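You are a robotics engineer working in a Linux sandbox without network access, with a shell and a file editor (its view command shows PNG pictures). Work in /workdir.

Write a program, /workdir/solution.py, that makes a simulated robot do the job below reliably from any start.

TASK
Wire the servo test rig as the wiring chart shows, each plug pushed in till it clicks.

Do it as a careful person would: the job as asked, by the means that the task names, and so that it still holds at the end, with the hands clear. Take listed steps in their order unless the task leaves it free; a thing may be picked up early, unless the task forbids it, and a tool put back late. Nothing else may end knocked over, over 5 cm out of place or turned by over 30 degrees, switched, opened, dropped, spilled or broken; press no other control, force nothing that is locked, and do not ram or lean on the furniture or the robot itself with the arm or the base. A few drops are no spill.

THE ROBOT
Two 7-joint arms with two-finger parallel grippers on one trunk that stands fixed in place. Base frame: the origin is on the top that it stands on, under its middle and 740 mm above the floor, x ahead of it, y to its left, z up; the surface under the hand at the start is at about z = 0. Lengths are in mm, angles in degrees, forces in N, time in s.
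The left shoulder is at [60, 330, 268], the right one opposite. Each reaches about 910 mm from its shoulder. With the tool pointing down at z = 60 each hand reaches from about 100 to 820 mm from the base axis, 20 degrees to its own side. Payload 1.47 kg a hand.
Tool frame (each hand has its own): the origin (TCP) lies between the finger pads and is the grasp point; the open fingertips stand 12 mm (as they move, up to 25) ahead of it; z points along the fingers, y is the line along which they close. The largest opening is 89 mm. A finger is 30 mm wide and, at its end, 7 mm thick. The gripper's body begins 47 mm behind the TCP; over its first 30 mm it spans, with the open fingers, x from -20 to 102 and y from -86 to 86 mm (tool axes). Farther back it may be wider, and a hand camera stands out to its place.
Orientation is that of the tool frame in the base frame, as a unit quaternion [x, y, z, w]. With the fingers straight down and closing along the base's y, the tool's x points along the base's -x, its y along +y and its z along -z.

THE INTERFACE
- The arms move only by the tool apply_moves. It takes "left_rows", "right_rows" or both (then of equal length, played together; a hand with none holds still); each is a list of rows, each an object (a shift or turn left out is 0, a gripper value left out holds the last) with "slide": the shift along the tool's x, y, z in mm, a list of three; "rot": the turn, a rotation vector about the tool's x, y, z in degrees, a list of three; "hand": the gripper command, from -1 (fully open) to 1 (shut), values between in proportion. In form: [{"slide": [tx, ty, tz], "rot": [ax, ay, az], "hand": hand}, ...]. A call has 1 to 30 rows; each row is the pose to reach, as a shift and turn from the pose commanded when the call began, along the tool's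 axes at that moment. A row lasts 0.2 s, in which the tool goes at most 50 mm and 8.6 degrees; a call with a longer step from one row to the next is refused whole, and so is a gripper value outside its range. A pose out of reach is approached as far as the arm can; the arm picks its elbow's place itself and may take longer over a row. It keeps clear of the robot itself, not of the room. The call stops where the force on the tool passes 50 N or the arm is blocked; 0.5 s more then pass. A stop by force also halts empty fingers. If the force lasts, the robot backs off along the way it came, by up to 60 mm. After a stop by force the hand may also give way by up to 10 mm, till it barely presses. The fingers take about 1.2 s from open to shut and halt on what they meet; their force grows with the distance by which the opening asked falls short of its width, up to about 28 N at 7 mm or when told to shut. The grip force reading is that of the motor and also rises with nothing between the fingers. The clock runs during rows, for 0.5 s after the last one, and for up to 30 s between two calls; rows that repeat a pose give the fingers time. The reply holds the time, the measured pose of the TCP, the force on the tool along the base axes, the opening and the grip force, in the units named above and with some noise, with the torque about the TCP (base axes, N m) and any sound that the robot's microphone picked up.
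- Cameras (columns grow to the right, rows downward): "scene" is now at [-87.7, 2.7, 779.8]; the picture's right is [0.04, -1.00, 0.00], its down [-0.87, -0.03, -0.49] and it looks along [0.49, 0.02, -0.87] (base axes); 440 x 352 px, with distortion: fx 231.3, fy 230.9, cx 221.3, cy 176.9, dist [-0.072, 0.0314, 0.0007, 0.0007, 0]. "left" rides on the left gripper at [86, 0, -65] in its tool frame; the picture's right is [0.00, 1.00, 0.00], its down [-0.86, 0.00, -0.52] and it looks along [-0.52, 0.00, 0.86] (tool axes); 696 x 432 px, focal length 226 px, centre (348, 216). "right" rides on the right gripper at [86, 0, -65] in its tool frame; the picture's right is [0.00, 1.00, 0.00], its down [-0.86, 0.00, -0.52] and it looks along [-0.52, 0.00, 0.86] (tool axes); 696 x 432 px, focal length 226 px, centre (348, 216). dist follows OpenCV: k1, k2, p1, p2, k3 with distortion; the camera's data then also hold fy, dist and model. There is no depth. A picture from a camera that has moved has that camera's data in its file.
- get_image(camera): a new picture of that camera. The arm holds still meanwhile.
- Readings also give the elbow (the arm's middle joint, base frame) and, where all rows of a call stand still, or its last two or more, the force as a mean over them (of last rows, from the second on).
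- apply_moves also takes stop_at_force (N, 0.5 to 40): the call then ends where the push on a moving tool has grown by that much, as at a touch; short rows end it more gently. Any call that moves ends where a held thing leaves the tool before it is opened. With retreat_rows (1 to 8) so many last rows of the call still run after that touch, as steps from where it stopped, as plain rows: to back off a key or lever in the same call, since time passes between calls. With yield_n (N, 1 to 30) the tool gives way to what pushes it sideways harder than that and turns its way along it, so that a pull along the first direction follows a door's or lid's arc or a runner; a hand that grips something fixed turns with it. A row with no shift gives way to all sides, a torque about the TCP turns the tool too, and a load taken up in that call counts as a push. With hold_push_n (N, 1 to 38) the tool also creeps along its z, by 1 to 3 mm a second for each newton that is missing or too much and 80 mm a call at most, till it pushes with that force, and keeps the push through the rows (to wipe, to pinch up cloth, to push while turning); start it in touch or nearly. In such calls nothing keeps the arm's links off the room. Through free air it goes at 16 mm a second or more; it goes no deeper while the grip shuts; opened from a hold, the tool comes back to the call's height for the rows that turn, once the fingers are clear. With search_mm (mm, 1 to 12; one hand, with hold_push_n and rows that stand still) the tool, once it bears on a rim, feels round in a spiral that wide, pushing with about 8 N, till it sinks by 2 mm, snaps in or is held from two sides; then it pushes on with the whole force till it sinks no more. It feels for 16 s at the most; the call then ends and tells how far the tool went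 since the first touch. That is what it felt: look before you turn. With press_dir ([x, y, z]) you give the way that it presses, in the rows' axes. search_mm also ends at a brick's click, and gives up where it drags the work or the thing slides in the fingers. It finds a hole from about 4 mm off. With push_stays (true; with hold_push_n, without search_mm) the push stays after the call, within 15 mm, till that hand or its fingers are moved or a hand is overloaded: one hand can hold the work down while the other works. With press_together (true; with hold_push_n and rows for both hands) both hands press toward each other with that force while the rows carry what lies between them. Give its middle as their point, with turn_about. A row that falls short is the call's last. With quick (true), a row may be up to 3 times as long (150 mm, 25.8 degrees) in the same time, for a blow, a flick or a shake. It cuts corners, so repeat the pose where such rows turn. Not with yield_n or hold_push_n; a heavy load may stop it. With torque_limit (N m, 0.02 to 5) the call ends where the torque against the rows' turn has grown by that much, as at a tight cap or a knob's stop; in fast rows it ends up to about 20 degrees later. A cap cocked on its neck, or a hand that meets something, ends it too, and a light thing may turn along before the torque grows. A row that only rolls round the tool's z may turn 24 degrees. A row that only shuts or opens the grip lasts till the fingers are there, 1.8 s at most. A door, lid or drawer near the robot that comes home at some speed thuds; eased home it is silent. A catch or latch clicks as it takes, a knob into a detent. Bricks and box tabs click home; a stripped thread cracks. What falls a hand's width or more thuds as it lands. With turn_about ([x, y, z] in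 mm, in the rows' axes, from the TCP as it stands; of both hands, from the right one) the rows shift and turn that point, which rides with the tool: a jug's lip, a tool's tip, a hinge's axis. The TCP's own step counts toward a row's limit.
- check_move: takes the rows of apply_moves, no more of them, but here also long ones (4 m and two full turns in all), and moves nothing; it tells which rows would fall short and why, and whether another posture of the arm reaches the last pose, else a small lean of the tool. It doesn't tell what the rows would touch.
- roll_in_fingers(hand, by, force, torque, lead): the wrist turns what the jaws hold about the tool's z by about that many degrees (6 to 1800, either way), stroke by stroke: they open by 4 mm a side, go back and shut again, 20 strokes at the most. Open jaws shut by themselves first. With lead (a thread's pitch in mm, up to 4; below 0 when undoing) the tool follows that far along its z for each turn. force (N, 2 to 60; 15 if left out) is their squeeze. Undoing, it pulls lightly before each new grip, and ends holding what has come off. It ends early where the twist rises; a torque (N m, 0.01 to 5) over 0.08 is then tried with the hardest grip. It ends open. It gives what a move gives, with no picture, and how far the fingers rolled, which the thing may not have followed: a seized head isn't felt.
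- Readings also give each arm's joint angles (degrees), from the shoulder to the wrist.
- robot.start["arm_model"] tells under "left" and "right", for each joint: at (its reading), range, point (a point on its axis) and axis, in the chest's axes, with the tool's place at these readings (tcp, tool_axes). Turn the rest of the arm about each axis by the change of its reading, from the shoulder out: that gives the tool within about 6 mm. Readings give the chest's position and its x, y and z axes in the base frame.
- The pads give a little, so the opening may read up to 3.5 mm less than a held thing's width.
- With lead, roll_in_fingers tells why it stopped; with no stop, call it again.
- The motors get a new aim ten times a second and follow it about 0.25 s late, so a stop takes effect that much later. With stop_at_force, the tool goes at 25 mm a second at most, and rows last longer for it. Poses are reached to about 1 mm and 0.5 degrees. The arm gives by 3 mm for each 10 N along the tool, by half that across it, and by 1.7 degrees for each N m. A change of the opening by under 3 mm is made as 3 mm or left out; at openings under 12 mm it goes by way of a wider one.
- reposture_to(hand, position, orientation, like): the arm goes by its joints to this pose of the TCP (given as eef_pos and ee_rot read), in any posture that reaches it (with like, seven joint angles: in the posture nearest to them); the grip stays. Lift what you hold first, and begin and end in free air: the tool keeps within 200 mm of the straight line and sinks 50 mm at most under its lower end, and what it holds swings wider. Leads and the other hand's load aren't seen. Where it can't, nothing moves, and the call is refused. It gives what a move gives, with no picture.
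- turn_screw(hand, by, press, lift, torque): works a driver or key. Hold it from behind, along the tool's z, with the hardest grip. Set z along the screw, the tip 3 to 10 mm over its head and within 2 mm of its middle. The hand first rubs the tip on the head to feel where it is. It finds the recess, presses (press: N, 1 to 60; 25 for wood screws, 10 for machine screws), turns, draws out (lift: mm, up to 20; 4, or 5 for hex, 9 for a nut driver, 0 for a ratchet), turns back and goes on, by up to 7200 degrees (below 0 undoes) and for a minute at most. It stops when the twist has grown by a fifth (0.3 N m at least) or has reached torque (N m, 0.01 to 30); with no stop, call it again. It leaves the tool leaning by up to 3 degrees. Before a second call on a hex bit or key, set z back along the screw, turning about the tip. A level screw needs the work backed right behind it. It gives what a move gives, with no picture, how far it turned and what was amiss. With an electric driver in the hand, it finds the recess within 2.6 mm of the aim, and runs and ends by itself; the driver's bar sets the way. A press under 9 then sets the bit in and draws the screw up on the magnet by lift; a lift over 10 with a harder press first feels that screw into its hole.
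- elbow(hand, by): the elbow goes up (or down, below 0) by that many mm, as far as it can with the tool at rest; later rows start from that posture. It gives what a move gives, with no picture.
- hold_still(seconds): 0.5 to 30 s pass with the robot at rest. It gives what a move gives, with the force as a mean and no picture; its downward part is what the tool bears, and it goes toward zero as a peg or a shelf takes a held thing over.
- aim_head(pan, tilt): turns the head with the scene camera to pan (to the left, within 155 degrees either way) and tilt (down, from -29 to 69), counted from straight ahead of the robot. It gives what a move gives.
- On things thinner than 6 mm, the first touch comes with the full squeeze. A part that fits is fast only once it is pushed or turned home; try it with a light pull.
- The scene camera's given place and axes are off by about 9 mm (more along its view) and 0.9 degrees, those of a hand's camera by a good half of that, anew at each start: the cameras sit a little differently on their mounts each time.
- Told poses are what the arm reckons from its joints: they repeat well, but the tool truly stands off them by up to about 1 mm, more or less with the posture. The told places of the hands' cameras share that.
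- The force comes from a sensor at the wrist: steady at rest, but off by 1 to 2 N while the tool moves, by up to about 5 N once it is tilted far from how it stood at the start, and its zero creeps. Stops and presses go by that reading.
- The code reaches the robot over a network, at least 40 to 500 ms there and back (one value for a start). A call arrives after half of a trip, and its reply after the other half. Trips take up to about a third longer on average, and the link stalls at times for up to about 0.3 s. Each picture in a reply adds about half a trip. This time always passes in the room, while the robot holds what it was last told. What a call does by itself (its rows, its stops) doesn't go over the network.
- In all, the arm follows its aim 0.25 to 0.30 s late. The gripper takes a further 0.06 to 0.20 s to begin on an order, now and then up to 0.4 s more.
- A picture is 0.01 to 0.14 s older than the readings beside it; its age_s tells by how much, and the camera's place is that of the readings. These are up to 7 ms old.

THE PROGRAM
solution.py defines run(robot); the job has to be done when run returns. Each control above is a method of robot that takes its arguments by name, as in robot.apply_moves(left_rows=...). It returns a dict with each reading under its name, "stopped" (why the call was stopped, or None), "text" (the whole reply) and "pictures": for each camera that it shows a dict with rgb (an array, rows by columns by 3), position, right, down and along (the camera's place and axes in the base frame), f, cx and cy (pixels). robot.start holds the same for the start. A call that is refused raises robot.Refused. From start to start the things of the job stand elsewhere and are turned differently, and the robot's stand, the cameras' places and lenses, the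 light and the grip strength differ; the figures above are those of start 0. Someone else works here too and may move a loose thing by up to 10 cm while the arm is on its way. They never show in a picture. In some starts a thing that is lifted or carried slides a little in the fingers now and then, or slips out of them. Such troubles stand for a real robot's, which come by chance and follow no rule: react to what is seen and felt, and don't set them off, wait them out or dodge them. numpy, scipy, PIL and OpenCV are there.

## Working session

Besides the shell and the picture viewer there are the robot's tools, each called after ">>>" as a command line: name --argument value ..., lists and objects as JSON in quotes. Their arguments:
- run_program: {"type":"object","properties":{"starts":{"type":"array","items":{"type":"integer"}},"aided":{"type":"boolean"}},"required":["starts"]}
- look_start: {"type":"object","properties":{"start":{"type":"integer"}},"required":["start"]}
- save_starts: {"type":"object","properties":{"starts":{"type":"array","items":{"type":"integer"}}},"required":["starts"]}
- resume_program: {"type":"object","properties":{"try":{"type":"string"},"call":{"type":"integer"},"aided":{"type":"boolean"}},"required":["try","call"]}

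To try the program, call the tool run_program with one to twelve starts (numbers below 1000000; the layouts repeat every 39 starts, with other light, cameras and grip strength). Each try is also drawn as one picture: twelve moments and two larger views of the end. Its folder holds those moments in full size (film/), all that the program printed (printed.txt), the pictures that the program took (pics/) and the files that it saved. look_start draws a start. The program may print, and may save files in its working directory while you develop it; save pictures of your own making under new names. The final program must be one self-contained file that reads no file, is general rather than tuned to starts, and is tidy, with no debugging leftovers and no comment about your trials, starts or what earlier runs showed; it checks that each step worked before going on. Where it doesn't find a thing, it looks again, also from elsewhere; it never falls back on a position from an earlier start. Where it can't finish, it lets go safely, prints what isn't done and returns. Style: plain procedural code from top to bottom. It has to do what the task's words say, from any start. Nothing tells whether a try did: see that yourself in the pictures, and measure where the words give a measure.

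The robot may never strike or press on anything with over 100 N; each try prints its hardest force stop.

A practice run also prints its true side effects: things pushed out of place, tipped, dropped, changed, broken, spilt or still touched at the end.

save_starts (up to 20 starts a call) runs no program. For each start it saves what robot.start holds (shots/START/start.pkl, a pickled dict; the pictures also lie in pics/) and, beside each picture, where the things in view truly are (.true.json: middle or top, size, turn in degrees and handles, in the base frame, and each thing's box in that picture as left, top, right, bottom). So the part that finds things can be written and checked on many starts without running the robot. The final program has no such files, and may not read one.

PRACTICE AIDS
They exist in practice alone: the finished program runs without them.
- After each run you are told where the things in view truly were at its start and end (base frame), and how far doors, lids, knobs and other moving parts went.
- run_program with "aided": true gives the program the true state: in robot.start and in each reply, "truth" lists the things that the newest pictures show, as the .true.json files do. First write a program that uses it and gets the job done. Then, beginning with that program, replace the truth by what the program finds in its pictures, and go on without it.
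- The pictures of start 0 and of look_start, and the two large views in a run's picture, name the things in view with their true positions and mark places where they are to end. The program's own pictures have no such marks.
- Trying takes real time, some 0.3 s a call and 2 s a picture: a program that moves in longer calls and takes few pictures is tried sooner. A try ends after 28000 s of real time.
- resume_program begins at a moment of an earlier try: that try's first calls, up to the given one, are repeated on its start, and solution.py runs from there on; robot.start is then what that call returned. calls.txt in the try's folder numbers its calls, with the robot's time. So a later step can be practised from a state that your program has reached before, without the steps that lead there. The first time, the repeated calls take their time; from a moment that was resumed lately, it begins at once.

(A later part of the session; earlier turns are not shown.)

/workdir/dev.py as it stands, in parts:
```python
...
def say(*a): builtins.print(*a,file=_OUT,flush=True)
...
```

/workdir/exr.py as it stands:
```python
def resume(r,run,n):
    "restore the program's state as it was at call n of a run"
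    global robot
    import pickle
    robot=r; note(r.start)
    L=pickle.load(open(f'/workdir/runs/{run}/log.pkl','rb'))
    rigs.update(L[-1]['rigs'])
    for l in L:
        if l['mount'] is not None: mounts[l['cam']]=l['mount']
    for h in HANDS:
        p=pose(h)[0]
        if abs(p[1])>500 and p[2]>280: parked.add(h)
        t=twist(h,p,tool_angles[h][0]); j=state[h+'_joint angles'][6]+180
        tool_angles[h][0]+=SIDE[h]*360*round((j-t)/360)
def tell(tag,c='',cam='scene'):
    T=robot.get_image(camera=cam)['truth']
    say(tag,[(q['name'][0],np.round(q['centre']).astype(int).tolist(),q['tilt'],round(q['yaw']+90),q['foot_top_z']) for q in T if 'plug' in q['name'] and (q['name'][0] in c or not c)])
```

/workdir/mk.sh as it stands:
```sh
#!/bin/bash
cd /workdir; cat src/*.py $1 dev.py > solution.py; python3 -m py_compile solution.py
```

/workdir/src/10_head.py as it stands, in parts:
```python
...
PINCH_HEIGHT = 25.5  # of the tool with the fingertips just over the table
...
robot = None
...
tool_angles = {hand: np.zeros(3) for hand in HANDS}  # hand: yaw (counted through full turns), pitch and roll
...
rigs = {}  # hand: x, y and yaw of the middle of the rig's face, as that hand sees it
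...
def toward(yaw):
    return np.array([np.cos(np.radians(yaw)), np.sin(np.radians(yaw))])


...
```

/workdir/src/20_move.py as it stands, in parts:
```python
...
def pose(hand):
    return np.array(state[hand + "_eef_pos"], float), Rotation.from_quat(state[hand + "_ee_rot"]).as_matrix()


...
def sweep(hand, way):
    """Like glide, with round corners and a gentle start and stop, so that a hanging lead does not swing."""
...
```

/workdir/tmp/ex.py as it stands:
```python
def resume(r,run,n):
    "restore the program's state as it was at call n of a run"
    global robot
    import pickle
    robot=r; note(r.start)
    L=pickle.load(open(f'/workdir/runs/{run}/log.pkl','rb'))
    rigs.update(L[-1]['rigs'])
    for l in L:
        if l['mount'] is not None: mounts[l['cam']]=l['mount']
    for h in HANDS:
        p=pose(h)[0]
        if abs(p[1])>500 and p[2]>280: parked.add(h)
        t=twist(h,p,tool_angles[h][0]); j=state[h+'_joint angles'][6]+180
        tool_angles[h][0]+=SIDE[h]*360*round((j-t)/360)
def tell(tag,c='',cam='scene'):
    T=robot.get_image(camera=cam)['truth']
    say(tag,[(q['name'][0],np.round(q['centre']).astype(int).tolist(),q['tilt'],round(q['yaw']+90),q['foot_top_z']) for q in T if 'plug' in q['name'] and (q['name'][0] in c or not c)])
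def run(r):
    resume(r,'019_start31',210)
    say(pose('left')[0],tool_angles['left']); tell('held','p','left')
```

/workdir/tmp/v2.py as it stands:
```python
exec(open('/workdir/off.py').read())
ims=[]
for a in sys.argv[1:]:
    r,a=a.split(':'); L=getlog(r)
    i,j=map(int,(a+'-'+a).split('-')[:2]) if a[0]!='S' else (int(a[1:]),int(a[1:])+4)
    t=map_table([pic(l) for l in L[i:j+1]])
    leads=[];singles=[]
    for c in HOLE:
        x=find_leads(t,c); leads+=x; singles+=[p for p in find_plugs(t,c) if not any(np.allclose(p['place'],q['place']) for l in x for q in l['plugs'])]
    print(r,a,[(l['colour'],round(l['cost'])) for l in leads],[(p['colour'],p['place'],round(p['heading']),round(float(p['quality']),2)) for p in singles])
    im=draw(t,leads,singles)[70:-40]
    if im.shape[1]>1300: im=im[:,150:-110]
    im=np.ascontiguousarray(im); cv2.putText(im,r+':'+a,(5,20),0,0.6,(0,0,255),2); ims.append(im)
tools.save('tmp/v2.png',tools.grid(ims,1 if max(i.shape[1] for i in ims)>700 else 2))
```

View /workdir/tmp/v.png

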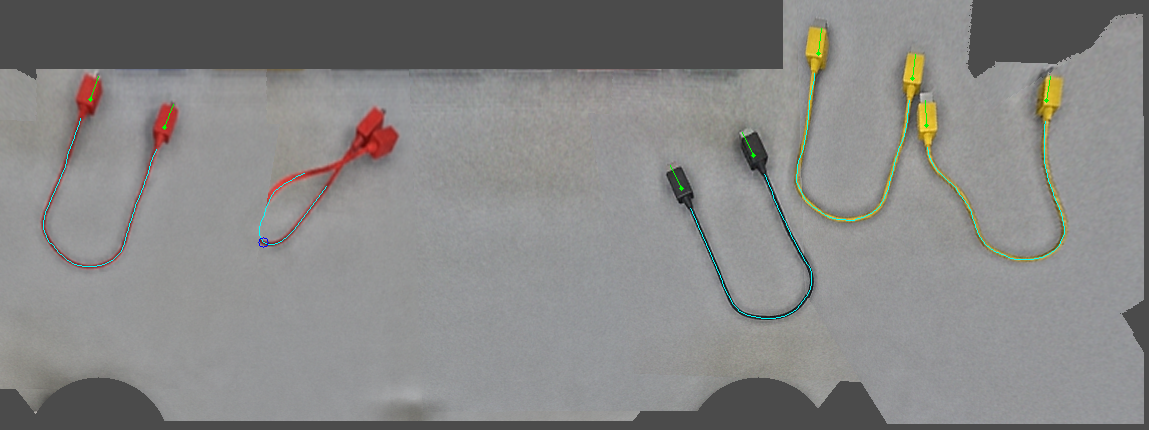

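>>> run_program --starts '[9,22,1,4,20,32]' --aided true

```text
start 9: the program ran to its end; ended at 1189 s after 605 calls; force stops 0; side effects: none; picture: runs/025_start9/film.png
truly, at the start (base frame, mm): power lead middle [259.0, 69.0, 4.0]; power plug middle [364.0, 46.0, 7.0], turned -125.0 degrees; power plug middle [316.0, -21.0, 7.0], turned -125.0 degrees; bus lead middle [240.0, 83.0, 3.0]; bus plug middle [304.0, 175.0, 7.0], turned -53.0 degrees; bus plug middle [342.0, 106.0, 7.0], turned -59.0 degrees; camera lead middle [248.0, -330.0, 3.0]; camera plug middle [321.0, -252.0, 7.0], turned -65.0 degrees; camera plug middle [355.0, -325.0, 7.0], turned -65.0 degrees; power lead middle [304.0, 336.0, 3.0]; power plug middle [411.0, 339.0, 7.0], turned -111.0 degrees; power plug middle [382.0, 264.0, 7.0], turned -111.0 degrees; bus lead middle [293.0, -76.0, 3.0]; bus plug middle [390.0, -16.0, 7.0], turned -91.0 degrees; bus plug middle [388.0, -96.0, 7.0], turned -91.0 degrees; wiring chart middle [623.0, -5.0, 133.0], turned -92.0 degrees
truly, at the end (base frame, mm): power lead middle [274.0, 83.0, 31.0]; power plug middle [369.0, 57.0, 9.0], turned -158.0 degrees; power plug middle [334.0, 8.0, 13.0], turned -54.0 degrees; bus lead middle [354.0, -608.0, 7.0]; bus plug middle [351.0, -711.0, 7.0], turned 47.0 degrees; bus plug middle [488.0, -641.0, 7.0], turned 56.0 degrees; camera lead middle [248.0, -330.0, 3.0]; camera plug middle [321.0, -252.0, 7.0], turned -65.0 degrees; camera plug middle [355.0, -325.0, 7.0], turned -65.0 degrees; power lead middle [304.0, 336.0, 3.0]; power plug middle [411.0, 339.0, 7.0], turned -111.0 degrees; power plug middle [382.0, 264.0, 7.0], turned -111.0 degrees; bus lead middle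 [267.0, -559.0, 12.0]; bus plug middle [342.0, -450.0, 7.0], turned -69.0 degrees; bus plug middle [328.0, -549.0, 9.0], turned -57.0 degrees; spare wheel middle [360.0, -770.0, 13.0], turned 40.0 degrees
Stopped: the loose leads cannot all be made out
Not plugged: battery OUT, stop IN, stop OUT, controller POWER, controller CAMERA, controller BUS, camera USB, shoulder IN, shoulder OUT, elbow IN

start 22: the program ran to its end; ended at 1384 s after 843 calls; force stops 0; side effects: none; picture: runs/025_start22/film.png
truly, at the start (base frame, mm): power lead middle [234.0, 101.0, 4.0]; power plug middle [341.0, 149.0, 7.0], turned -82.0 degrees; power plug middle [322.0, 65.0, 7.0], turned -83.0 degrees; bus lead middle [236.0, 248.0, 3.0]; bus plug middle [338.0, 275.0, 7.0], turned -96.0 degrees; bus plug middle [335.0, 206.0, 7.0], turned -95.0 degrees; camera lead middle [292.0, -159.0, 3.0]; camera plug middle [398.0, -143.0, 7.0], turned -103.0 degrees; camera plug middle [379.0, -221.0, 7.0], turned -103.0 degrees; power lead middle [273.0, 341.0, 3.0]; power plug middle [356.0, 409.0, 7.0], turned -72.0 degrees; power plug middle [380.0, 332.0, 7.0], turned -75.0 degrees; bus lead middle [228.0, 11.0, 4.0]; bus plug middle [325.0, 23.0, 7.0], turned -111.0 degrees; bus plug middle [323.0, -61.0, 7.0], turned -109.0 degrees; wiring chart middle [625.0, 102.0, 133.0], turned -88.0 degrees
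truly, at the end (base frame, mm): power lead middle [330.0, 210.0, 31.0]; power plug middle [428.0, 173.0, 37.0], turned 90.0 degrees; power plug middle [429.0, 246.0, 36.0], turned 90.0 degrees; bus lead middle [335.0, 1.0, 21.0]; bus plug middle [430.0, 73.0, 36.0], turned -90.0 degrees; bus plug middle [430.0, -68.0, 36.0], turned -90.0 degrees; camera lead middle [333.0, 61.0, 19.0]; camera plug middle [428.0, 123.0, 36.0], turned -90.0 degrees; camera plug middle [428.0, -1.0, 36.0], turned -90.0 degrees; power lead middle [332.0, 335.0, 19.0]; power plug middle [429.0, 378.0, 36.0], turned -90.0 degrees; power plug middle [429.0, 294.0, 36.0], turned -90.0 degrees; bus lead middle [332.0, -147.0, 19.0]; bus plug middle [430.0, -112.0, 36.0], turned -90.0 degrees; bus plug middle [430.0, -185.0, 36.0], turned -90.0 degrees; spare wheel middle [360.0, -670.0, 13.0], turned 40.0 degrees
All ten plugs have clicked home.

start 1: the program ran to its end; ended at 913 s after 540 calls; force stops 0; side effects: none; picture: runs/025_start1/film.png
truly, at the start (base frame, mm): power lead middle [255.0, 94.0, 3.0]; power plug middle [358.0, 127.0, 7.0], turned -94.0 degrees; power plug middle [350.0, 47.0, 7.0], turned -95.0 degrees; bus lead middle [256.0, 42.0, 4.0]; bus plug middle [359.0, 89.0, 7.0], turned -84.0 degrees; bus plug middle [354.0, 9.0, 7.0], turned -87.0 degrees; camera lead middle [203.0, -136.0, 3.0]; camera plug middle [310.0, -134.0, 7.0], turned -111.0 degrees; camera plug middle [282.0, -208.0, 7.0], turned -111.0 degrees; power lead middle [233.0, 236.0, 3.0]; power plug middle [301.0, 318.0, 7.0], turned -62.0 degrees; power plug middle [339.0, 248.0, 7.0], turned -62.0 degrees; bus lead middle [281.0, -122.0, 4.0]; bus plug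 middle [382.0, -81.0, 7.0], turned -90.0 degrees; bus plug middle [382.0, -161.0, 7.0], turned -90.0 degrees; wiring chart middle [617.0, 2.0, 133.0], turned -90.0 degrees
truly, at the end (base frame, mm): power lead middle [332.0, 110.0, 19.0]; power plug middle [429.0, 146.0, 36.0], turned -90.0 degrees; power plug middle [429.0, 73.0, 36.0], turned -90.0 degrees; bus lead middle [333.0, -97.0, 26.0]; bus plug middle [430.0, -27.0, 36.0], turned -90.0 degrees; bus plug middle [430.0, -168.0, 36.0], turned -90.0 degrees; camera lead middle [333.0, -38.0, 18.0]; camera plug middle [428.0, 23.0, 36.0], turned -91.0 degrees; camera plug middle [428.0, -101.0, 36.0], turned -90.0 degrees; power lead middle [332.0, 236.0, 19.0]; power plug middle [429.0, 278.0, 36.0], turned -90.0 degrees; power plug middle [429.0, 194.0, 36.0], turned -90.0 degrees; bus lead middle [331.0, -248.0, 22.0]; bus plug middle [430.0, -212.0, 36.0], turned -90.0 degrees; bus plug middle [430.0, -285.0, 36.0], turned -90.0 degrees; spare wheel middle [360.0, -770.0, 13.0], turned 40.0 degrees
All ten plugs have clicked home.

start 4: the program ran to its end; ended at 1506 s after 762 calls; force stops 0; side effects: none; picture: runs/025_start4/film.png
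truly, at the start (base frame, mm): power lead middle [295.0, 112.0, 4.0]; power plug middle [391.0, 146.0, 7.0], turned -96.0 degrees; power plug middle [397.0, 68.0, 7.0], turned -94.0 degrees; bus lead middle [288.0, 133.0, 3.0]; bus plug middle [385.0, 190.0, 7.0], turned -80.0 degrees; bus plug middle [390.0, 109.0, 7.0], turned -79.0 degrees; camera lead middle [243.0, -169.0, 3.0]; camera plug middle [344.0, -135.0, 7.0], turned -94.0 degrees; camera plug middle [339.0, -215.0, 7.0], turned -94.0 degrees; power lead middle [251.0, 347.0, 3.0]; power plug middle [353.0, 378.0, 7.0], turned -95.0 degrees; power plug middle [346.0, 299.0, 7.0], turned -95.0 degrees; bus lead middle [289.0, -62.0, 3.0]; bus plug middle [387.0, -16.0, 7.0], turned -87.0 degrees; bus plug middle [392.0, -96.0, 7.0], turned -87.0 degrees; wiring chart middle [616.0, 97.0, 133.0], turned -90.0 degrees
truly, at the end (base frame, mm): power lead middle [332.0, 210.0, 19.0]; power plug middle [429.0, 246.0, 36.0], turned -90.0 degrees; power plug middle [429.0, 173.0, 36.0], turned -90.0 degrees; bus lead middle [335.0, 3.0, 20.0]; bus plug middle [430.0, 73.0, 36.0], turned -90.0 degrees; bus plug middle [430.0, -68.0, 36.0], turned -90.0 degrees; camera lead middle [334.0, 61.0, 18.0]; camera plug middle [429.0, 123.0, 36.0], turned -90.0 degrees; camera plug middle [428.0, -1.0, 36.0], turned -90.0 degrees; power lead middle [331.0, 336.0, 19.0]; power plug middle [429.0, 378.0, 36.0], turned -90.0 degrees; power plug middle [428.0, 294.0, 37.0], turned -90.0 degrees; bus lead middle [332.0, -146.0, 18.0]; bus plug middle [430.0, -112.0, 36.0], turned -90.0 degrees; bus plug middle [430.0, -185.0, 36.0], turned -90.0 degrees; spare wheel middle [360.0, -670.0, 13.0], turned 40.0 degrees
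All ten plugs have clicked home.

start 20: the program ran to its end; ended at 1117 s after 528 calls; force stops 0; side effects: none; picture: runs/025_start20/film.png
truly, at the start (base frame, mm): power lead middle [297.0, 76.0, 5.0]; power plug middle [400.0, 101.0, 7.0], turned -99.0 degrees; power plug middle [387.0, 22.0, 7.0], turned -99.0 degrees; bus lead middle [264.0, 169.0, 3.0]; bus plug middle [357.0, 225.0, 7.0], turned -82.0 degrees; bus plug middle [370.0, 146.0, 7.0], turned -80.0 degrees; camera lead middle [277.0, -264.0, 3.0]; camera plug middle [340.0, -178.0, 7.0], turned -59.0 degrees; camera plug middle [382.0, -247.0, 7.0], turned -59.0 degrees; power lead middle [170.0, 207.0, 4.0]; power plug middle [253.0, 275.0, 7.0], turned -73.0 degrees; power plug middle [276.0, 199.0, 8.0], turned -73.0 degrees; bus lead middle [176.0, 53.0, 3.0]; bus plug middle [285.0, 49.0, 7.0], turned -114.0 degrees; bus plug middle [253.0, -24.0, 7.0], turned -114.0 degrees; wiring chart middle [632.0, 58.0, 133.0], turned -90.0 degrees
truly, at the end (base frame, mm): power lead middle [332.0, 159.0, 20.0]; power plug middle [429.0, 196.0, 36.0], turned -90.0 degrees; power plug middle [429.0, 123.0, 36.0], turned -90.0 degrees; bus lead middle [334.0, -47.0, 24.0]; bus plug middle [430.0, 23.0, 36.0], turned -90.0 degrees; bus plug middle [430.0, -118.0, 36.0], turned -90.0 degrees; camera lead middle [333.0, 11.0, 18.0]; camera plug middle [428.0, 73.0, 36.0], turned -90.0 degrees; camera plug middle [428.0, -51.0, 36.0], turned -90.0 degrees; power lead middle [331.0, 283.0, 23.0]; power plug middle [429.0, 328.0, 36.0], turned -84.0 degrees; power plug middle [429.0, 244.0, 36.0], turned -90.0 degrees; bus lead middle [332.0, -199.0, 19.0]; bus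 plug middle [430.0, -162.0, 36.0], turned -90.0 degrees; bus plug middle [430.0, -235.0, 36.0], turned -90.0 degrees; spare wheel middle [360.0, -720.0, 13.0], turned 40.0 degrees
All ten plugs have clicked home.

start 32: the program ran to its end; ended at 1679 s after 839 calls; force stops 0; side effects: none; picture: runs/025_start32/film.png
truly, at the start (base frame, mm): power lead middle [288.0, 76.0, 4.0]; power plug middle [388.0, 124.0, 7.0], turned -93.0 degrees; power plug middle [384.0, 44.0, 7.0], turned -93.0 degrees; bus lead middle [283.0, 129.0, 3.0]; bus plug middle [384.0, 170.0, 7.0], turned -90.0 degrees; bus plug middle [385.0, 90.0, 7.0], turned -90.0 degrees; camera lead middle [266.0, -355.0, 3.0]; camera plug middle [327.0, -268.0, 7.0], turned -57.0 degrees; camera plug middle [371.0, -335.0, 7.0], turned -57.0 degrees; power lead middle [206.0, 182.0, 4.0]; power plug middle [310.0, 204.0, 7.0], turned -101.0 degrees; power plug middle [296.0, 125.0, 8.0], turned -101.0 degrees; bus lead middle [231.0, -154.0, 3.0]; bus plug middle [328.0, -104.0, 7.0], turned -84.0 degrees; bus plug middle [336.0, -183.0, 7.0], turned -84.0 degrees; wiring chart middle [625.0, 0.0, 133.0], turned -90.0 degrees
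truly, at the end (base frame, mm): power lead middle [336.0, 127.0, 26.0]; power plug middle [390.0, 177.0, 17.0], turned -167.0 degrees; power plug middle [429.0, 146.0, 36.0], turned 90.0 degrees; bus lead middle [326.0, -454.0, 3.0]; bus plug middle [426.0, -440.0, 7.0], turned -116.0 degrees; bus plug middle [419.0, -509.0, 7.0], turned -89.0 degrees; camera lead middle [266.0, -355.0, 3.0]; camera plug middle [327.0, -268.0, 7.0], turned -57.0 degrees; camera plug middle [371.0, -335.0, 7.0], turned -57.0 degrees; power lead middle [332.0, 237.0, 19.0]; power plug middle [429.0, 278.0, 36.0], turned -90.0 degrees; power plug middle [429.0, 194.0, 36.0], turned -90.0 degrees; bus lead middle [306.0, -583.0, 4.0]; bus plug middle [409.0, -533.0, 7.0], turned -92.0 degrees; bus plug middle [403.0, -646.0, 7.0], turned -98.0 degrees; spare wheel middle [360.0, -770.0, 13.0], turned 40.0 degrees
Stopped: no plug goes into controller POWER
Not plugged: controller POWER, controller CAMERA, controller BUS, camera USB, shoulder IN, shoulder OUT, elbow IN
```

```bash
cd /workdir; python3 ev.py '025_start*'
```

```text
== 025_start1
S20 (5,6) 
  pinch yellow 31 right 2 [ 223 -135] -79 [ 252 -603] -80 @24 S26 (5,9) 
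  pinch yellow 31 right 2 [196 27] -81 [ 212 -468] -80 @30 S32 (5,9) 
  pinch yellow 33 right 0 [ 248 -594] -84 [ 212 -585] -95 @36 S38 (5,7) 
  stop IN [339 248] h27 l c61 @42 ok 
  battery OUT [304 319] h47 l c82 @45 ok S49 (4,7) 
  stop OUT [358 127] h-4 l c64 @53 ok 
  controller POWER [353  47] h-22 l c51 @56 ok S60 (3,8) 
  controller CAMERA [ 310 -133] h-20 l c96 @64 ok 
  camera USB [ 292 -195] h-78 r c86 @67 ok S71 (2,7) 
  controller BUS [ 359 -388] h9 r c72 @75 ok 
  shoulder IN [ 283 -238] h-75 r c95 @78 ok S82 (1,7) 
  shoulder OUT [ 369 -544] h-5 r c165 @86 ok 
  elbow IN [ 278 -403] h-72 r c100 @89 ok 
  ## All ten plugs have clicked home.
== 025_start20
S20 (5,10) 
  pinch yellow 33 right 0 [119 76] -112 [ 253 -550] -85 @24 S26 (5,12) 
  pinch yellow 31 right 2 [208 148] -248 [ 253 -418] -260 @30 S32 (4,13) S37 (5,32) 
  battery OUT [249 285] h49 l c136 @41 WIDTH#199:14.0 ok 
  stop IN [287 213] h-59 l c94 @44 ok S48 (4,14) 
  stop OUT [399 104] h-6 l c21 @52 ok 
  controller POWER [389  27] h-29 l c10 @55 ok S59 (3,12) 
  controller CAMERA [ 341 -178] h31 l c56 @63 ok 
  camera USB [ 344 -123] h-57 r c38 @66 ok S70 (2,13) 
  controller BUS [ 420 -355] h4 r c26 @74 ok 
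  shoulder IN [ 304 -195] h-68 r c75 @77 ok S81 (1,13) 
  shoulder OUT [ 397 -488] h4 r c160 @85 ok 
  elbow IN [ 327 -377] h-63 r c71 @88 ok 
  ## All ten plugs have clicked home.
== 025_start22
S20 (5,9) 
  pinch yellow 33 right 0 [170 17] -92 [ 253 -500] -85 @24 S26 (5,21) 
  pinch yellow -10 right 14 [222 209] -177 [ 291 -356] -240 @30 S32 (5,20) 
  pinch yellow -29 right 12 [207 208] -184 [ 291 -353] -245 @36 REFUSED#167(reposture<hop<travel<pinch) 
  pinch yellow -33 right 16 [227 209] -175 [ 291 -359] -235 @36 S38 (5,20) 
  pinch yellow -31 right 10 [202 208] -193 [ 292 -350] -250 @42 REFUSED#205(reposture<hop<travel<pinch) 
  pinch yellow -44 right 8 [192 212] -209 [ 292 -347] -255 @42 REFUSED#207(reposture<hop<travel<pinch) 
  pinch yellow -57 right 14 [222 208] -175 [ 291 -356] -240 @42 S44 (5,19) 
  pinch yellow -31 right 10 [202 208] -193 [ 292 -350] -250 @48 REFUSED#244(reposture<hop<travel<pinch) 
  pinch yellow -44 right 8 [192 211] -209 [ 292 -347] -255 @48 REFUSED#246(reposture<hop<travel<pinch) 
  pinch yellow -59 right 6 [185 218] -228 [ 292 -344] -260 @48 REFUSED#247(reposture<hop<travel<pinch) 
  pinch yellow -68 right 12 [212 207] -183 [ 291 -353] -245 @48 
   !#255 follow<glide<lower<pinch_at r 212.2 207.1 29.9 yaw 177 F0.2 -0.8 2.0 ['stopped in row 4 (right hand): the force on the tool changed by as much as was asked'] S50 (5,22) 
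  stop IN [380 334] h14 l c31 @54 ok 
  battery OUT [357 410] h24 l c45 @57 ok S61 (4,19) 
  pinch yellow -28 right -16 [227 291] -184 [ 295 -311] -135 @65 REFUSED#347(reposture<hop<travel<pinch) 
  pinch yellow -45 right 8 [192 211] -209 [ 292 -347] -255 @65 REFUSED#349(reposture<hop<travel<pinch) 
  pinch yellow -48 left -16 [227 291] 176 [ 295 -311] 225 @65 SHORT#355 
  pinch yellow -48 left -16 [227 291] -4 [ 295 -311] 45 @65 
  pinch yellow -56 right 10 [201 208] -193 [ 292 -350] -250 @65 REFUSED#362(reposture<hop<travel<pinch) 
  pinch yellow -62 right 6 [184 218] -228 [ 292 -344] -260 @65 REFUSED#364(reposture<hop<travel<pinch) 
  pinch yellow -65 right -14 [217 292] -180 [ 295 -314] -130 @65 REFUSED#365(reposture<hop<travel<pinch) 
  pinch yellow -81 right 4 [179 226] -243 [ 292 -341] -265 @65 REFUSED#366(reposture<hop<travel<pinch) S66 (4,20) 
  pinch yellow -25 right -16 [228 291] -187 [ 295 -311] -135 @70 REFUSED#391(reposture<hop<travel<pinch) 
  pinch yellow -44 right 8 [192 211] -208 [ 292 -347] -255 @70 REFUSED#393(reposture<hop<travel<pinch) 
  pinch yellow -45 left -16 [228 291] 173 [ 295 -311] 225 @70 SHORT#399 
  pinch yellow -45 left -16 [228 291] -7 [ 295 -311] 45 @70 
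  pinch yellow -56 right 10 [202 208] -190 [ 292 -350] -250 @70 REFUSED#406(reposture<hop<travel<pinch) 
  pinch yellow -63 right -14 [218 292] -180 [ 295 -314] -130 @70 REFUSED#408(reposture<hop<travel<pinch) 
  pinch yellow -83 left -14 [218 292] 180 [ 295 -314] 230 @70 SHORT#414 
  pinch yellow -83 left -14 [218 292] 0 [ 295 -314] 50 @70 S71 (4,21) 
  pinch yellow -44 right 8 [192 211] -209 [ 292 -347] -255 @75 REFUSED#440(reposture<hop<travel<pinch) 
  pinch yellow -52 right -16 [227 291] -185 [ 295 -311] -135 @75 REFUSED#442(reposture<hop<travel<pinch) 
  pinch yellow -56 right 10 [202 207] -191 [ 292 -350] -250 @75 REFUSED#443(reposture<hop<travel<pinch) 
  pinch yellow -72 left -16 [227 291] 175 [ 295 -311] 225 @75 SHORT#449 
  pinch yellow -72 left -16 [227 291] -5 [ 295 -311] 45 @75 
  pinch yellow -84 left 8 [192 211] -29 [ 292 -347] -75 @75 
   !#460 follow<glide<lower<pinch_at l 193.2 212.6 30.7 yaw -29 F-0.4 0.7 2.6 ['stopped in row 4 (left hand): the force on the tool changed by as much as was asked'] S77 (4,21) 
  pinch yellow -46 right -16 [229 291] -185 [ 295 -311] -135 @81 REFUSED#486(reposture<hop<travel<pinch) 
  pinch yellow -66 left -16 [229 291] 175 [ 295 -311] 225 @81 SHORT#491 
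  pinch yellow -66 left -16 [229 291] -5 [ 295 -311] 45 @81 
  pinch yellow -73 right 8 [192 212] -209 [ 292 -347] -255 @81 REFUSED#498(reposture<hop<travel<pinch) 
  pinch yellow -82 right 10 [202 209] -194 [ 292 -350] -250 @81 REFUSED#500(reposture<hop<travel<pinch) 
  pinch yellow -84 right -14 [219 292] -184 [ 295 -314] -130 @81 REFUSED#501(reposture<hop<travel<pinch) 
  pinch yellow -95 right 12 [212 207] -183 [ 291 -353] -245 @81 
   !#509 follow<glide<lower<pinch_at r 211.6 207.4 29.4 yaw 177 F0.1 -1.0 2.4 ['stopped in row 4 (right hand): the force on the tool changed by as much as was asked'] S83 (4,20) 
  stop OUT [243  77] h-101 l c133 @87 ok 
  controller POWER [380 154] h-16 l c29 @90 ok gaps2.0,3.0@93 S94 (3,20) 
  pinch yellow -23 right 8 [192 211] -210 [ 292 -347] -255 @98 REFUSED#602(reposture<hop<travel<pinch) 
  pinch yellow -50 right -16 [228 291] -188 [ 295 -311] -135 @98 REFUSED#604(reposture<hop<travel<pinch) 
  pinch yellow -55 right 16 [232 208] -178 [ 291 -359] -235 @98 S100 (3,20) 
  controller CAMERA [ 397 -143] h-11 l c18 @104 ok 
  camera USB [334 -85] h-63 r c46 @107 ok gaps1.0,3.0@110 S111 (2,20) 
  controller BUS [ 457 -340] h-27 r c58 @115 ok 
  shoulder IN [ 334 -119] h-43 r c54 @118 ok S122 (1,19) 
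  shoulder OUT [ 397 -432] h4 r c154 @126 ok 
  elbow IN [ 330 -324] h-60 r c71 @129 ok gaps2.0,3.0@134 gaps2.0,3.0@136 
  ## All ten plugs have clicked home.
== 025_start32
S20 (5,5) 
  pinch yellow 33 right 0 [ 172 -163] -83 [ 253 -600] -85 @24 ELBOW#103 ELBOW#104 S26 (5,7) 
  pinch yellow 25 right -10 [247 167] -152 [ 272 -450] -110 @30 S32 (4,7) S37 (4,9) 
  pinch yellow 33 right 0 [ 286 -500] -41 [ 273 -465] -85 @41 S43 (4,5) S48 (4,8) 
  pinch yellow 33 right 0 [ 272 -441] -103 [ 273 -465] -265 @52 S54 (4,6) S59 (4,11) 
  pinch yellow 31 right -2 [ 276 -434] -118 [ 273 -462] -270 @63 S65 (4,5) S70 (4,7) 
  pinch red 31 left 2 [240 16] 140 [192 -43] 80 @74 
   !#376 follow<glide<lower<pinch_at l 239.0 13.5 25.6 yaw 140 F-0.2 -0.4 0.1 ['stopped in row 4 (left hand): the force on the tool changed by as much as was asked'] S76 (5,5) 
  pinch yellow 33 right 0 [ 246 -605] -77 [ 253 -585] -95 @80 S82 (5,5) 
  battery OUT [314 199] h26 l c87 @86 ok 
  stop IN [320  96] h-58 l c61 @89 ok S93 (4,6) 
  stop OUT [ 275 -142] h-69 l c103 @97 push#524[1.8,0.6,0.8] ok 
  controller POWER [397 194] h116 l c-43 @102 
  pinch red 18 left -21 [372 117] 34 [272 66] 0 @102 gaps2.0,None@104 
  controller POWER [397 194] h116 l c-43 @106 
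  pinch red 14 left -17 [357 105] 41 [252 66] 0 @106 gaps2.5,None@108 
  controller POWER [397 194] h118 l c-45 @110 
  pinch red 10 left -13 [342 92] 29 [260 80] -18 @110 gaps2.0,None@112 
  pinch red 6 left -9 [322 86] 181 [269 97] 133 @114 gaps2.0,None@116 
  controller POWER [397 194] h116 l c-43 @118 
  pinch red 2 left -5 [304 93] 145 [279 113] 104 @118 gaps2.0,None@120 
  controller POWER [397 193] h118 l c-45 @122 
  pinch red -2 left -1 [290 105] 129 [291 128] 76 @122 gaps2.5,None@124 
  controller POWER [389 186] h104 l c-16 @126 
  pinch red 2 left -4 [288 94] 123 [279 113] 104 @126 
   !#699 follow<glide<lower<pinch_at l 289.6 95.1 28.9 yaw 122 F-0.1 -0.1 1.9 ['stopped in row 4 (left hand): the force on the tool changed by as much as was asked'] gaps2.5,None@128 
  pinch red -2 left 0 [278 114] 99 [291 128] 76 @130 
   !#725 follow<glide<lower<pinch_at l 278.4 113.7 25.2 yaw 99 F0.0 -0.4 0.4 ['stopped in row 4 (left hand): the force on the tool changed by as much as was asked'] gaps2.5,None@132 
  controller POWER [390 183] h114 l c-33 @134 
  pinch red 6 left -9 [310 77] 173 [269 97] 133 @134 gaps2.0,None@136 
  controller POWER [390 183] h114 l c-33 @138 
  pinch red -3 left -25 [377 117] 35 [292 66] 0 @138 gaps2.5,None@140 
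  controller POWER [390 183] h114 l c-33 @142 
  pinch red -4 left 1 [281 113] 96 [298 134] 61 @142 gaps2.0,None@144 
  pinch red 18 left -21 [374 100] 40 [272 66] 0 @146 gaps2.5,None@148 
  ## Stopped: no plug goes into controller POWER 
  ## Not plugged: controller POWER, controller CAMERA, controller BUS, camera USB, shoulder IN, should
== 025_start4
S20 (5,23) 
  pinch yellow 33 right 0 [229 -67] -91 [ 253 -499] -85 @24 S26 (5,19) 
  pinch yellow 8 right -12 [258 173] -165 [ 274 -316] -125 @30 S32 (5,14) 
  pinch yellow 33 right 0 [ 250 -496] -88 [ 193 -499] -95 @36 S38 (5,10) 
  pinch yellow 33 right 0 [ 192 -505] -87 [ 193 -484] -105 @42 S44 (5,10) 
  pinch yellow 33 right 0 [ 192 -483] -104 [ 193 -484] -105 @48 S50 (5,10) 
  stop IN [346 299] h-6 l c74 @54 push#292[5.2,0.3,1.6] ok 
  battery OUT [356 379] h14 l c56 @58 ok gaps2.0,3.0@61 S62 (4,10) 
  pinch yellow 33 right 0 [ 189 -487] -103 [ 193 -484] -105 @66 S68 (4,10) 
  pinch yellow 33 right 0 [ 190 -485] -104 [ 193 -484] -105 @72 S74 (4,9) 
  pinch yellow 33 right 0 [ 190 -485] -102 [ 193 -484] -105 @78 S80 (4,9) 
  pinch yellow 33 right 0 [ 188 -487] -104 [ 193 -514] -95 @84 
   !#467 follow<glide<lower<pinch_at r 188.9 -486.7 25.2 yaw -104 F0.3 0.0 0.3 ['stopped in row 4 (right hand): the force on the tool changed by as much as was asked'] S86 (4,10) 
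  stop OUT [387 149] h-9 l c30 @90 ok 
  controller POWER [391  79] h-31 l c6 @93 ok S97 (3,8) 
  controller CAMERA [ 344 -135] h-2 l c81 @101 ok 
  camera USB [317 -88] h-69 r c62 @104 ok S108 (2,8) 
  controller BUS [ 387 -261] h20 r c51 @112 ok 
  shoulder IN [ 326 -141] h-64 r c54 @115 ok S119 (1,7) 
  shoulder OUT [ 346 -479] h-12 r c197 @123 ok 
  elbow IN [ 319 -334] h-68 r c75 @126 ok gaps1.5,3.0@134 
  ## All ten plugs have clicked home.
== 025_start9
S20 (5,10) 
  pinch yellow 33 right 0 [232 -87] -103 [ 253 -599] -85 @24 S26 (4,8) S31 (5,30) 
  pinch yellow 21 right 2 [195 41] -50 [ 292 -542] -100 @35 S37 (3,17) S42 (3,29) 
  pinch yellow 33 right 0 [ 300 -518] -126 [ 293 -554] -275 @46 S48 (3,5) S53 (3,6) 
  pinch yellow 33 right 0 [ 315 -509] -155 [ 293 -554] -265 @57 S59 (4,35) S64 (3,9) 
  pinch yellow 33 right 0 [ 388 -498] -11 [ 293 -554] -85 @68 
   !#335 follow<glide<lower<pinch_at r 388.4 -497.3 25.4 yaw -10 F0.0 0.2 0.5 ['stopped in row 4 (right hand): the force on the tool changed by as much as was asked'] S70 (3,23) S75 (3,20) 
  pinch yellow 33 right 0 [ 392 -471] -41 [ 293 -539] -95 @79 S81 (2,5) S86 (4,24) 
  pinch yellow 31 right 2 [ 309 -588] -229 [ 213 -617] -90 @90 S92 (3,10) S97 (3,10) 
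  pinch yellow 33 right 0 [ 364 -713] -160 [ 293 -629] -265 @101 S103 (2,5) S108 (2,5) S113 (2,3) S118 (2,5) 
  ## Stopped: the loose leads cannot all be made out 
  ## Not plugged: battery OUT, stop IN, stop OUT, controller POWER, controller CAMERA, controller BUS,
```

```bash
cd /workdir && python3 tmp/v2.py 025_start9:S26 025_start9:S37 025_start9:S48 025_start9:S70 | cut -c1-400
```

```text
025_start9 S26 [('red', 5), ('red', 4), ('black', 3), ('yellow', 8)] [('yellow', array([ 336.7, -627.7]), -6, 0.86), ('yellow', array([ 335.6, -467.7]), 16, 0.86)]
025_start9 S37 [('red', 4), ('black', 2), ('yellow', 17)] [('red', array([338.2,   8.2]), -59, 0.7), ('red', array([371.6,  57.1]), -15, 0.76), ('yellow', array([ 336.8, -627.4]), -4, 0.86)]
025_start9 S48 [('red', 5), ('black', 2), ('yellow', 2)] [('red', array([338.2,   8.4]), -59, 0.69), ('red', array([371.7,  57. ]), -15, 0.77), ('yellow', array([ 336.9, -627.6]), -5, 0.86), ('yellow', array([ 334.7, -466.9]), 16, 0.89)]
025_start9 S70 [('red', 5), ('black', 2), ('yellow', 23)] [('red', array([338.2,   8.3]), -59, 0.7), ('red', array([372. ,  57.2]), -13, 0.75), ('yellow', array([ 336. , -646.6]), -21, 0.63)]
```

View /workdir/tmp/v2.png

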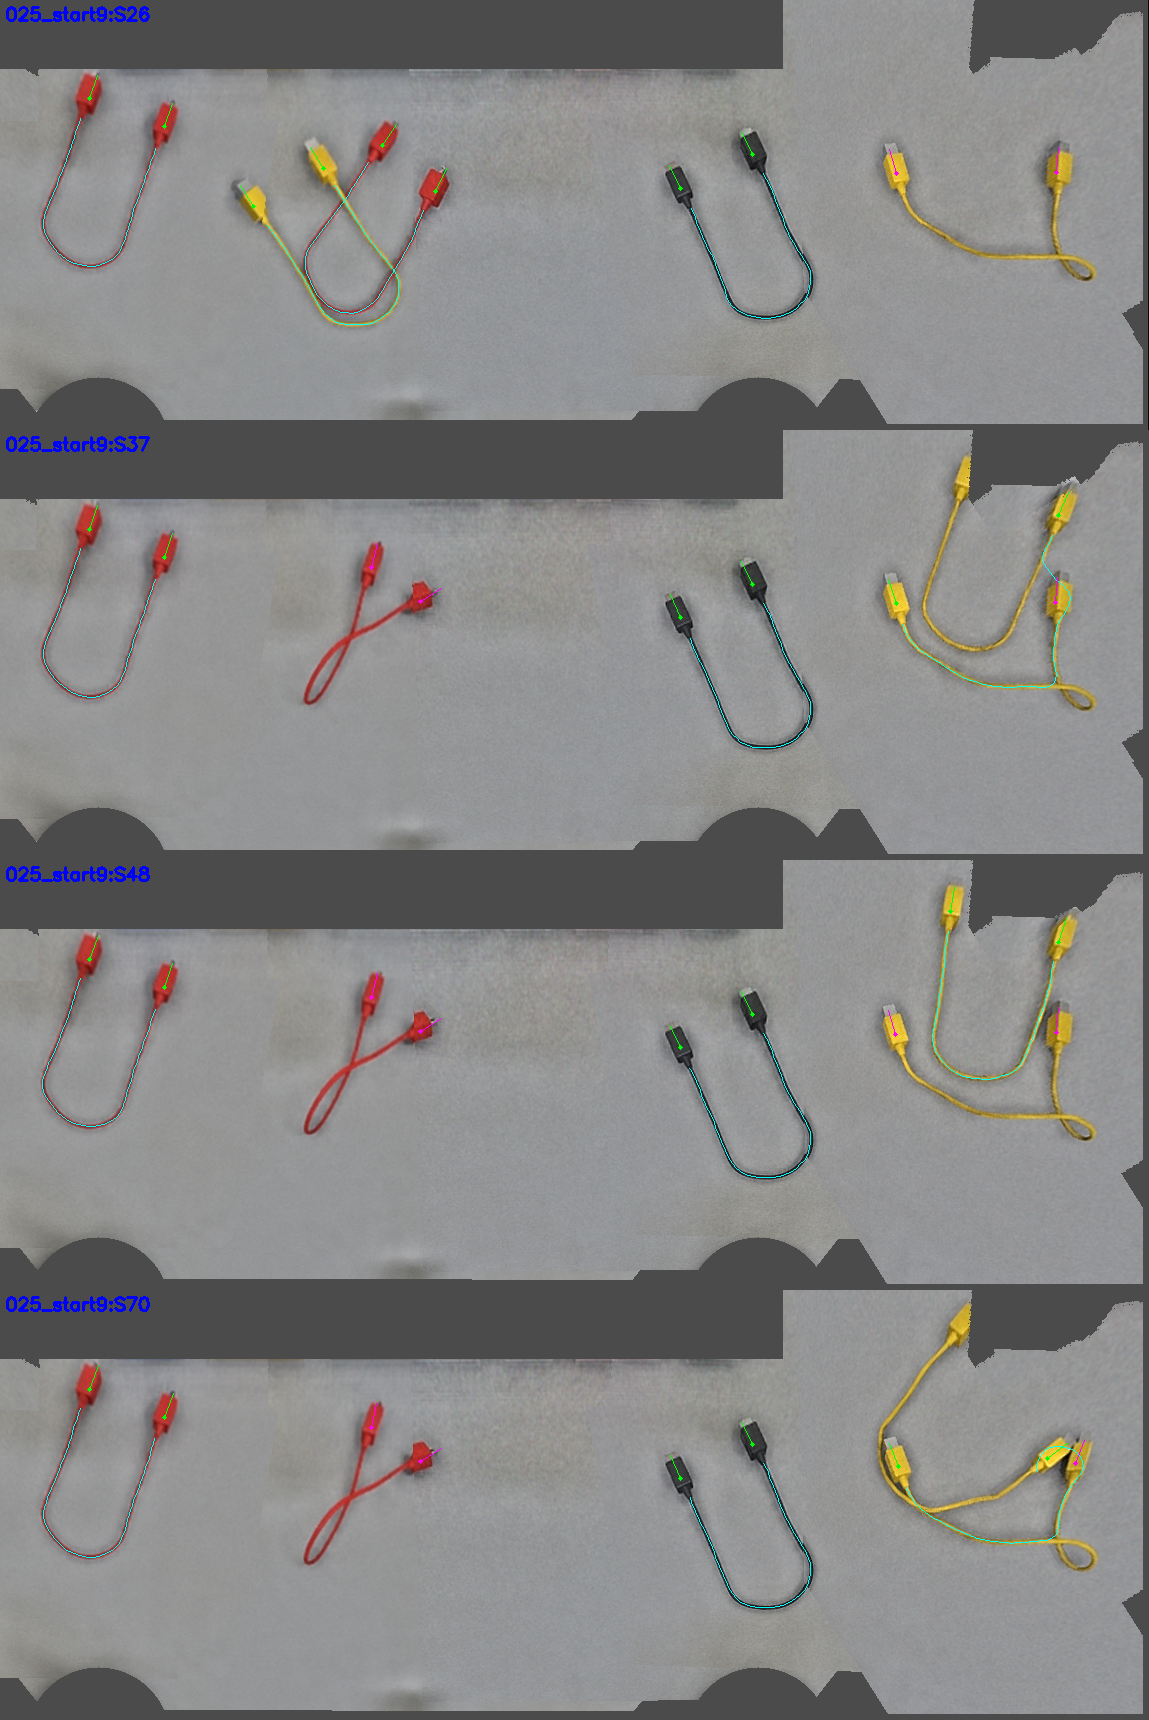

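```bash
cd /workdir && grep -E '^(9[0-9]|10[0-9]) ' runs/025_start9/log.txt | grep -v hop | cut -c1-150; cat >> exr.py <<'E'
def rel(tag,h,c,n=1):
  for k in range(n):
    T=robot.get_image(camera='scene')['truth']; p=pose(h)[0]
    say(tag,np.round(p).astype(int),[(np.round(q['centre']-p*[1,1,0]).astype(int).tolist(),q['tilt'],round(q['yaw']+90)) for q in T if 'plug' in q['name'] and q['name'][0]==c and np.linalg.norm(q['centre'][:2]-p[:2])<200])
E
cat > ex9.py <<'E'
def run(r):
    resume(r,'025_start9',0); hand='right'
    place, yaw = pose(hand)[0][:2], tool_angles[hand][0]; last=-85
    goal=np.array([253,-599]); outward=toward(5); onward=toward(5); hang=190
    up = [[*(place + ahead * onward), height, yaw] for ahead, height in ((0, 60), (20, 120), (60, 190), (70, hang + 90))]
    down = [[*(goal + ahead * outward), height, last]
            for ahead, height in ((hang + 25, hang + 90), (hang + 15, hang + 42), (hang - 75, hang), (0, PINCH_HEIGHT + 3.5))]
    lane = rigs[hand][0] - 140
    across = [[lane, *up[-1][1:]], [lane, *down[0][1:]], down[0]]
    sweep(hand,up); rel('up',hand,'b',4)
    sweep(hand,across); rel('across',hand,'b',6)
    sweep(hand,down[1:]); rel('down',hand,'b')
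E
cat exr.py ex9.py > tmp/ex.py; ./mk.sh tmp/ex.py; grep -n -E '^(9[89]|10[0-3]) ' runs/025_start9/calls.txt
```

```text
94 can_follow<pinch<move_lead<lay_out check every row is in reach
95 fingers<pinch_at<pinch<move_lead r 232.6 -87.1 110.7 yaw -102 F -0.3 -0.3 0.1 w 14.0 0.0 j 56 -2 -22 t 143.3  
97 look<pinch_at<pinch<move_lead PIC 25 right
98 follow<glide<lower<pinch_at r 233.5 -87.9 75.4 yaw -102 F -0.1 -0.2 0.0 w 14.0 0.0 j 56 -2 -23 t 146.9  
99 follow<glide<lower<pinch_at r 233.0 -87.4 25.5 yaw -102 F -0.1 -0.2 0.2 w 14.0 0.0 j 56 -2 -23 t 150.1  
100 fingers<pinch_at<pinch<move_lead r 232.9 -87.4 25.4 yaw -102 F -0.1 -0.3 -0.1 w 3.6 28.0 j 56 -2 -23 t 151.8  
101 follow<sweep<move_lead<lay_out r 300.2 -70.0 280.3 yaw -102 F -0.1 -0.4 -0.4 w 3.2 28.2 j 54 -5 -28 t 158.6  
102 follow<sweep<move_lead<lay_out r 465.6 -580.9 277.7 yaw -85 F -0.4 -0.4 -0.2 w 3.2 28.0 j 71 -78 -94 t 165.5  
103 follow<sweep<move_lead<lay_out r 254.5 -600.2 29.1 yaw -84 F 0.1 -0.1 0.7 w 3.2 28.1 j 31 -92 -98 t 172.3  
104 fingers<let_go<move_lead<lay_out r 254.5 -600.2 29.1 yaw -84 F 0.0 -0.2 0.5 w 20.0 0.0 j 31 -92 -98 t 173.6  
105 follow<glide<rise<let_go r 254.2 -598.9 110.0 yaw -84 F -0.5 0.1 0.2 w 20.0 0.1 j 24 -74 -103 t 175.2  
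109 fingers<view<survey<find_loose_leads r 238.3 -528.9 190.1 yaw -58 F -0.1 0.1 0.3 w 88.4 0.0 j -31 -15 -160 t 183.2  
98:98 146.9 s apply_moves
99:99 150.1 s apply_moves
100:100 151.8 s apply_moves
101:101 158.6 s apply_moves
102:102 165.5 s apply_moves
103:103 172.3 s apply_moves
```

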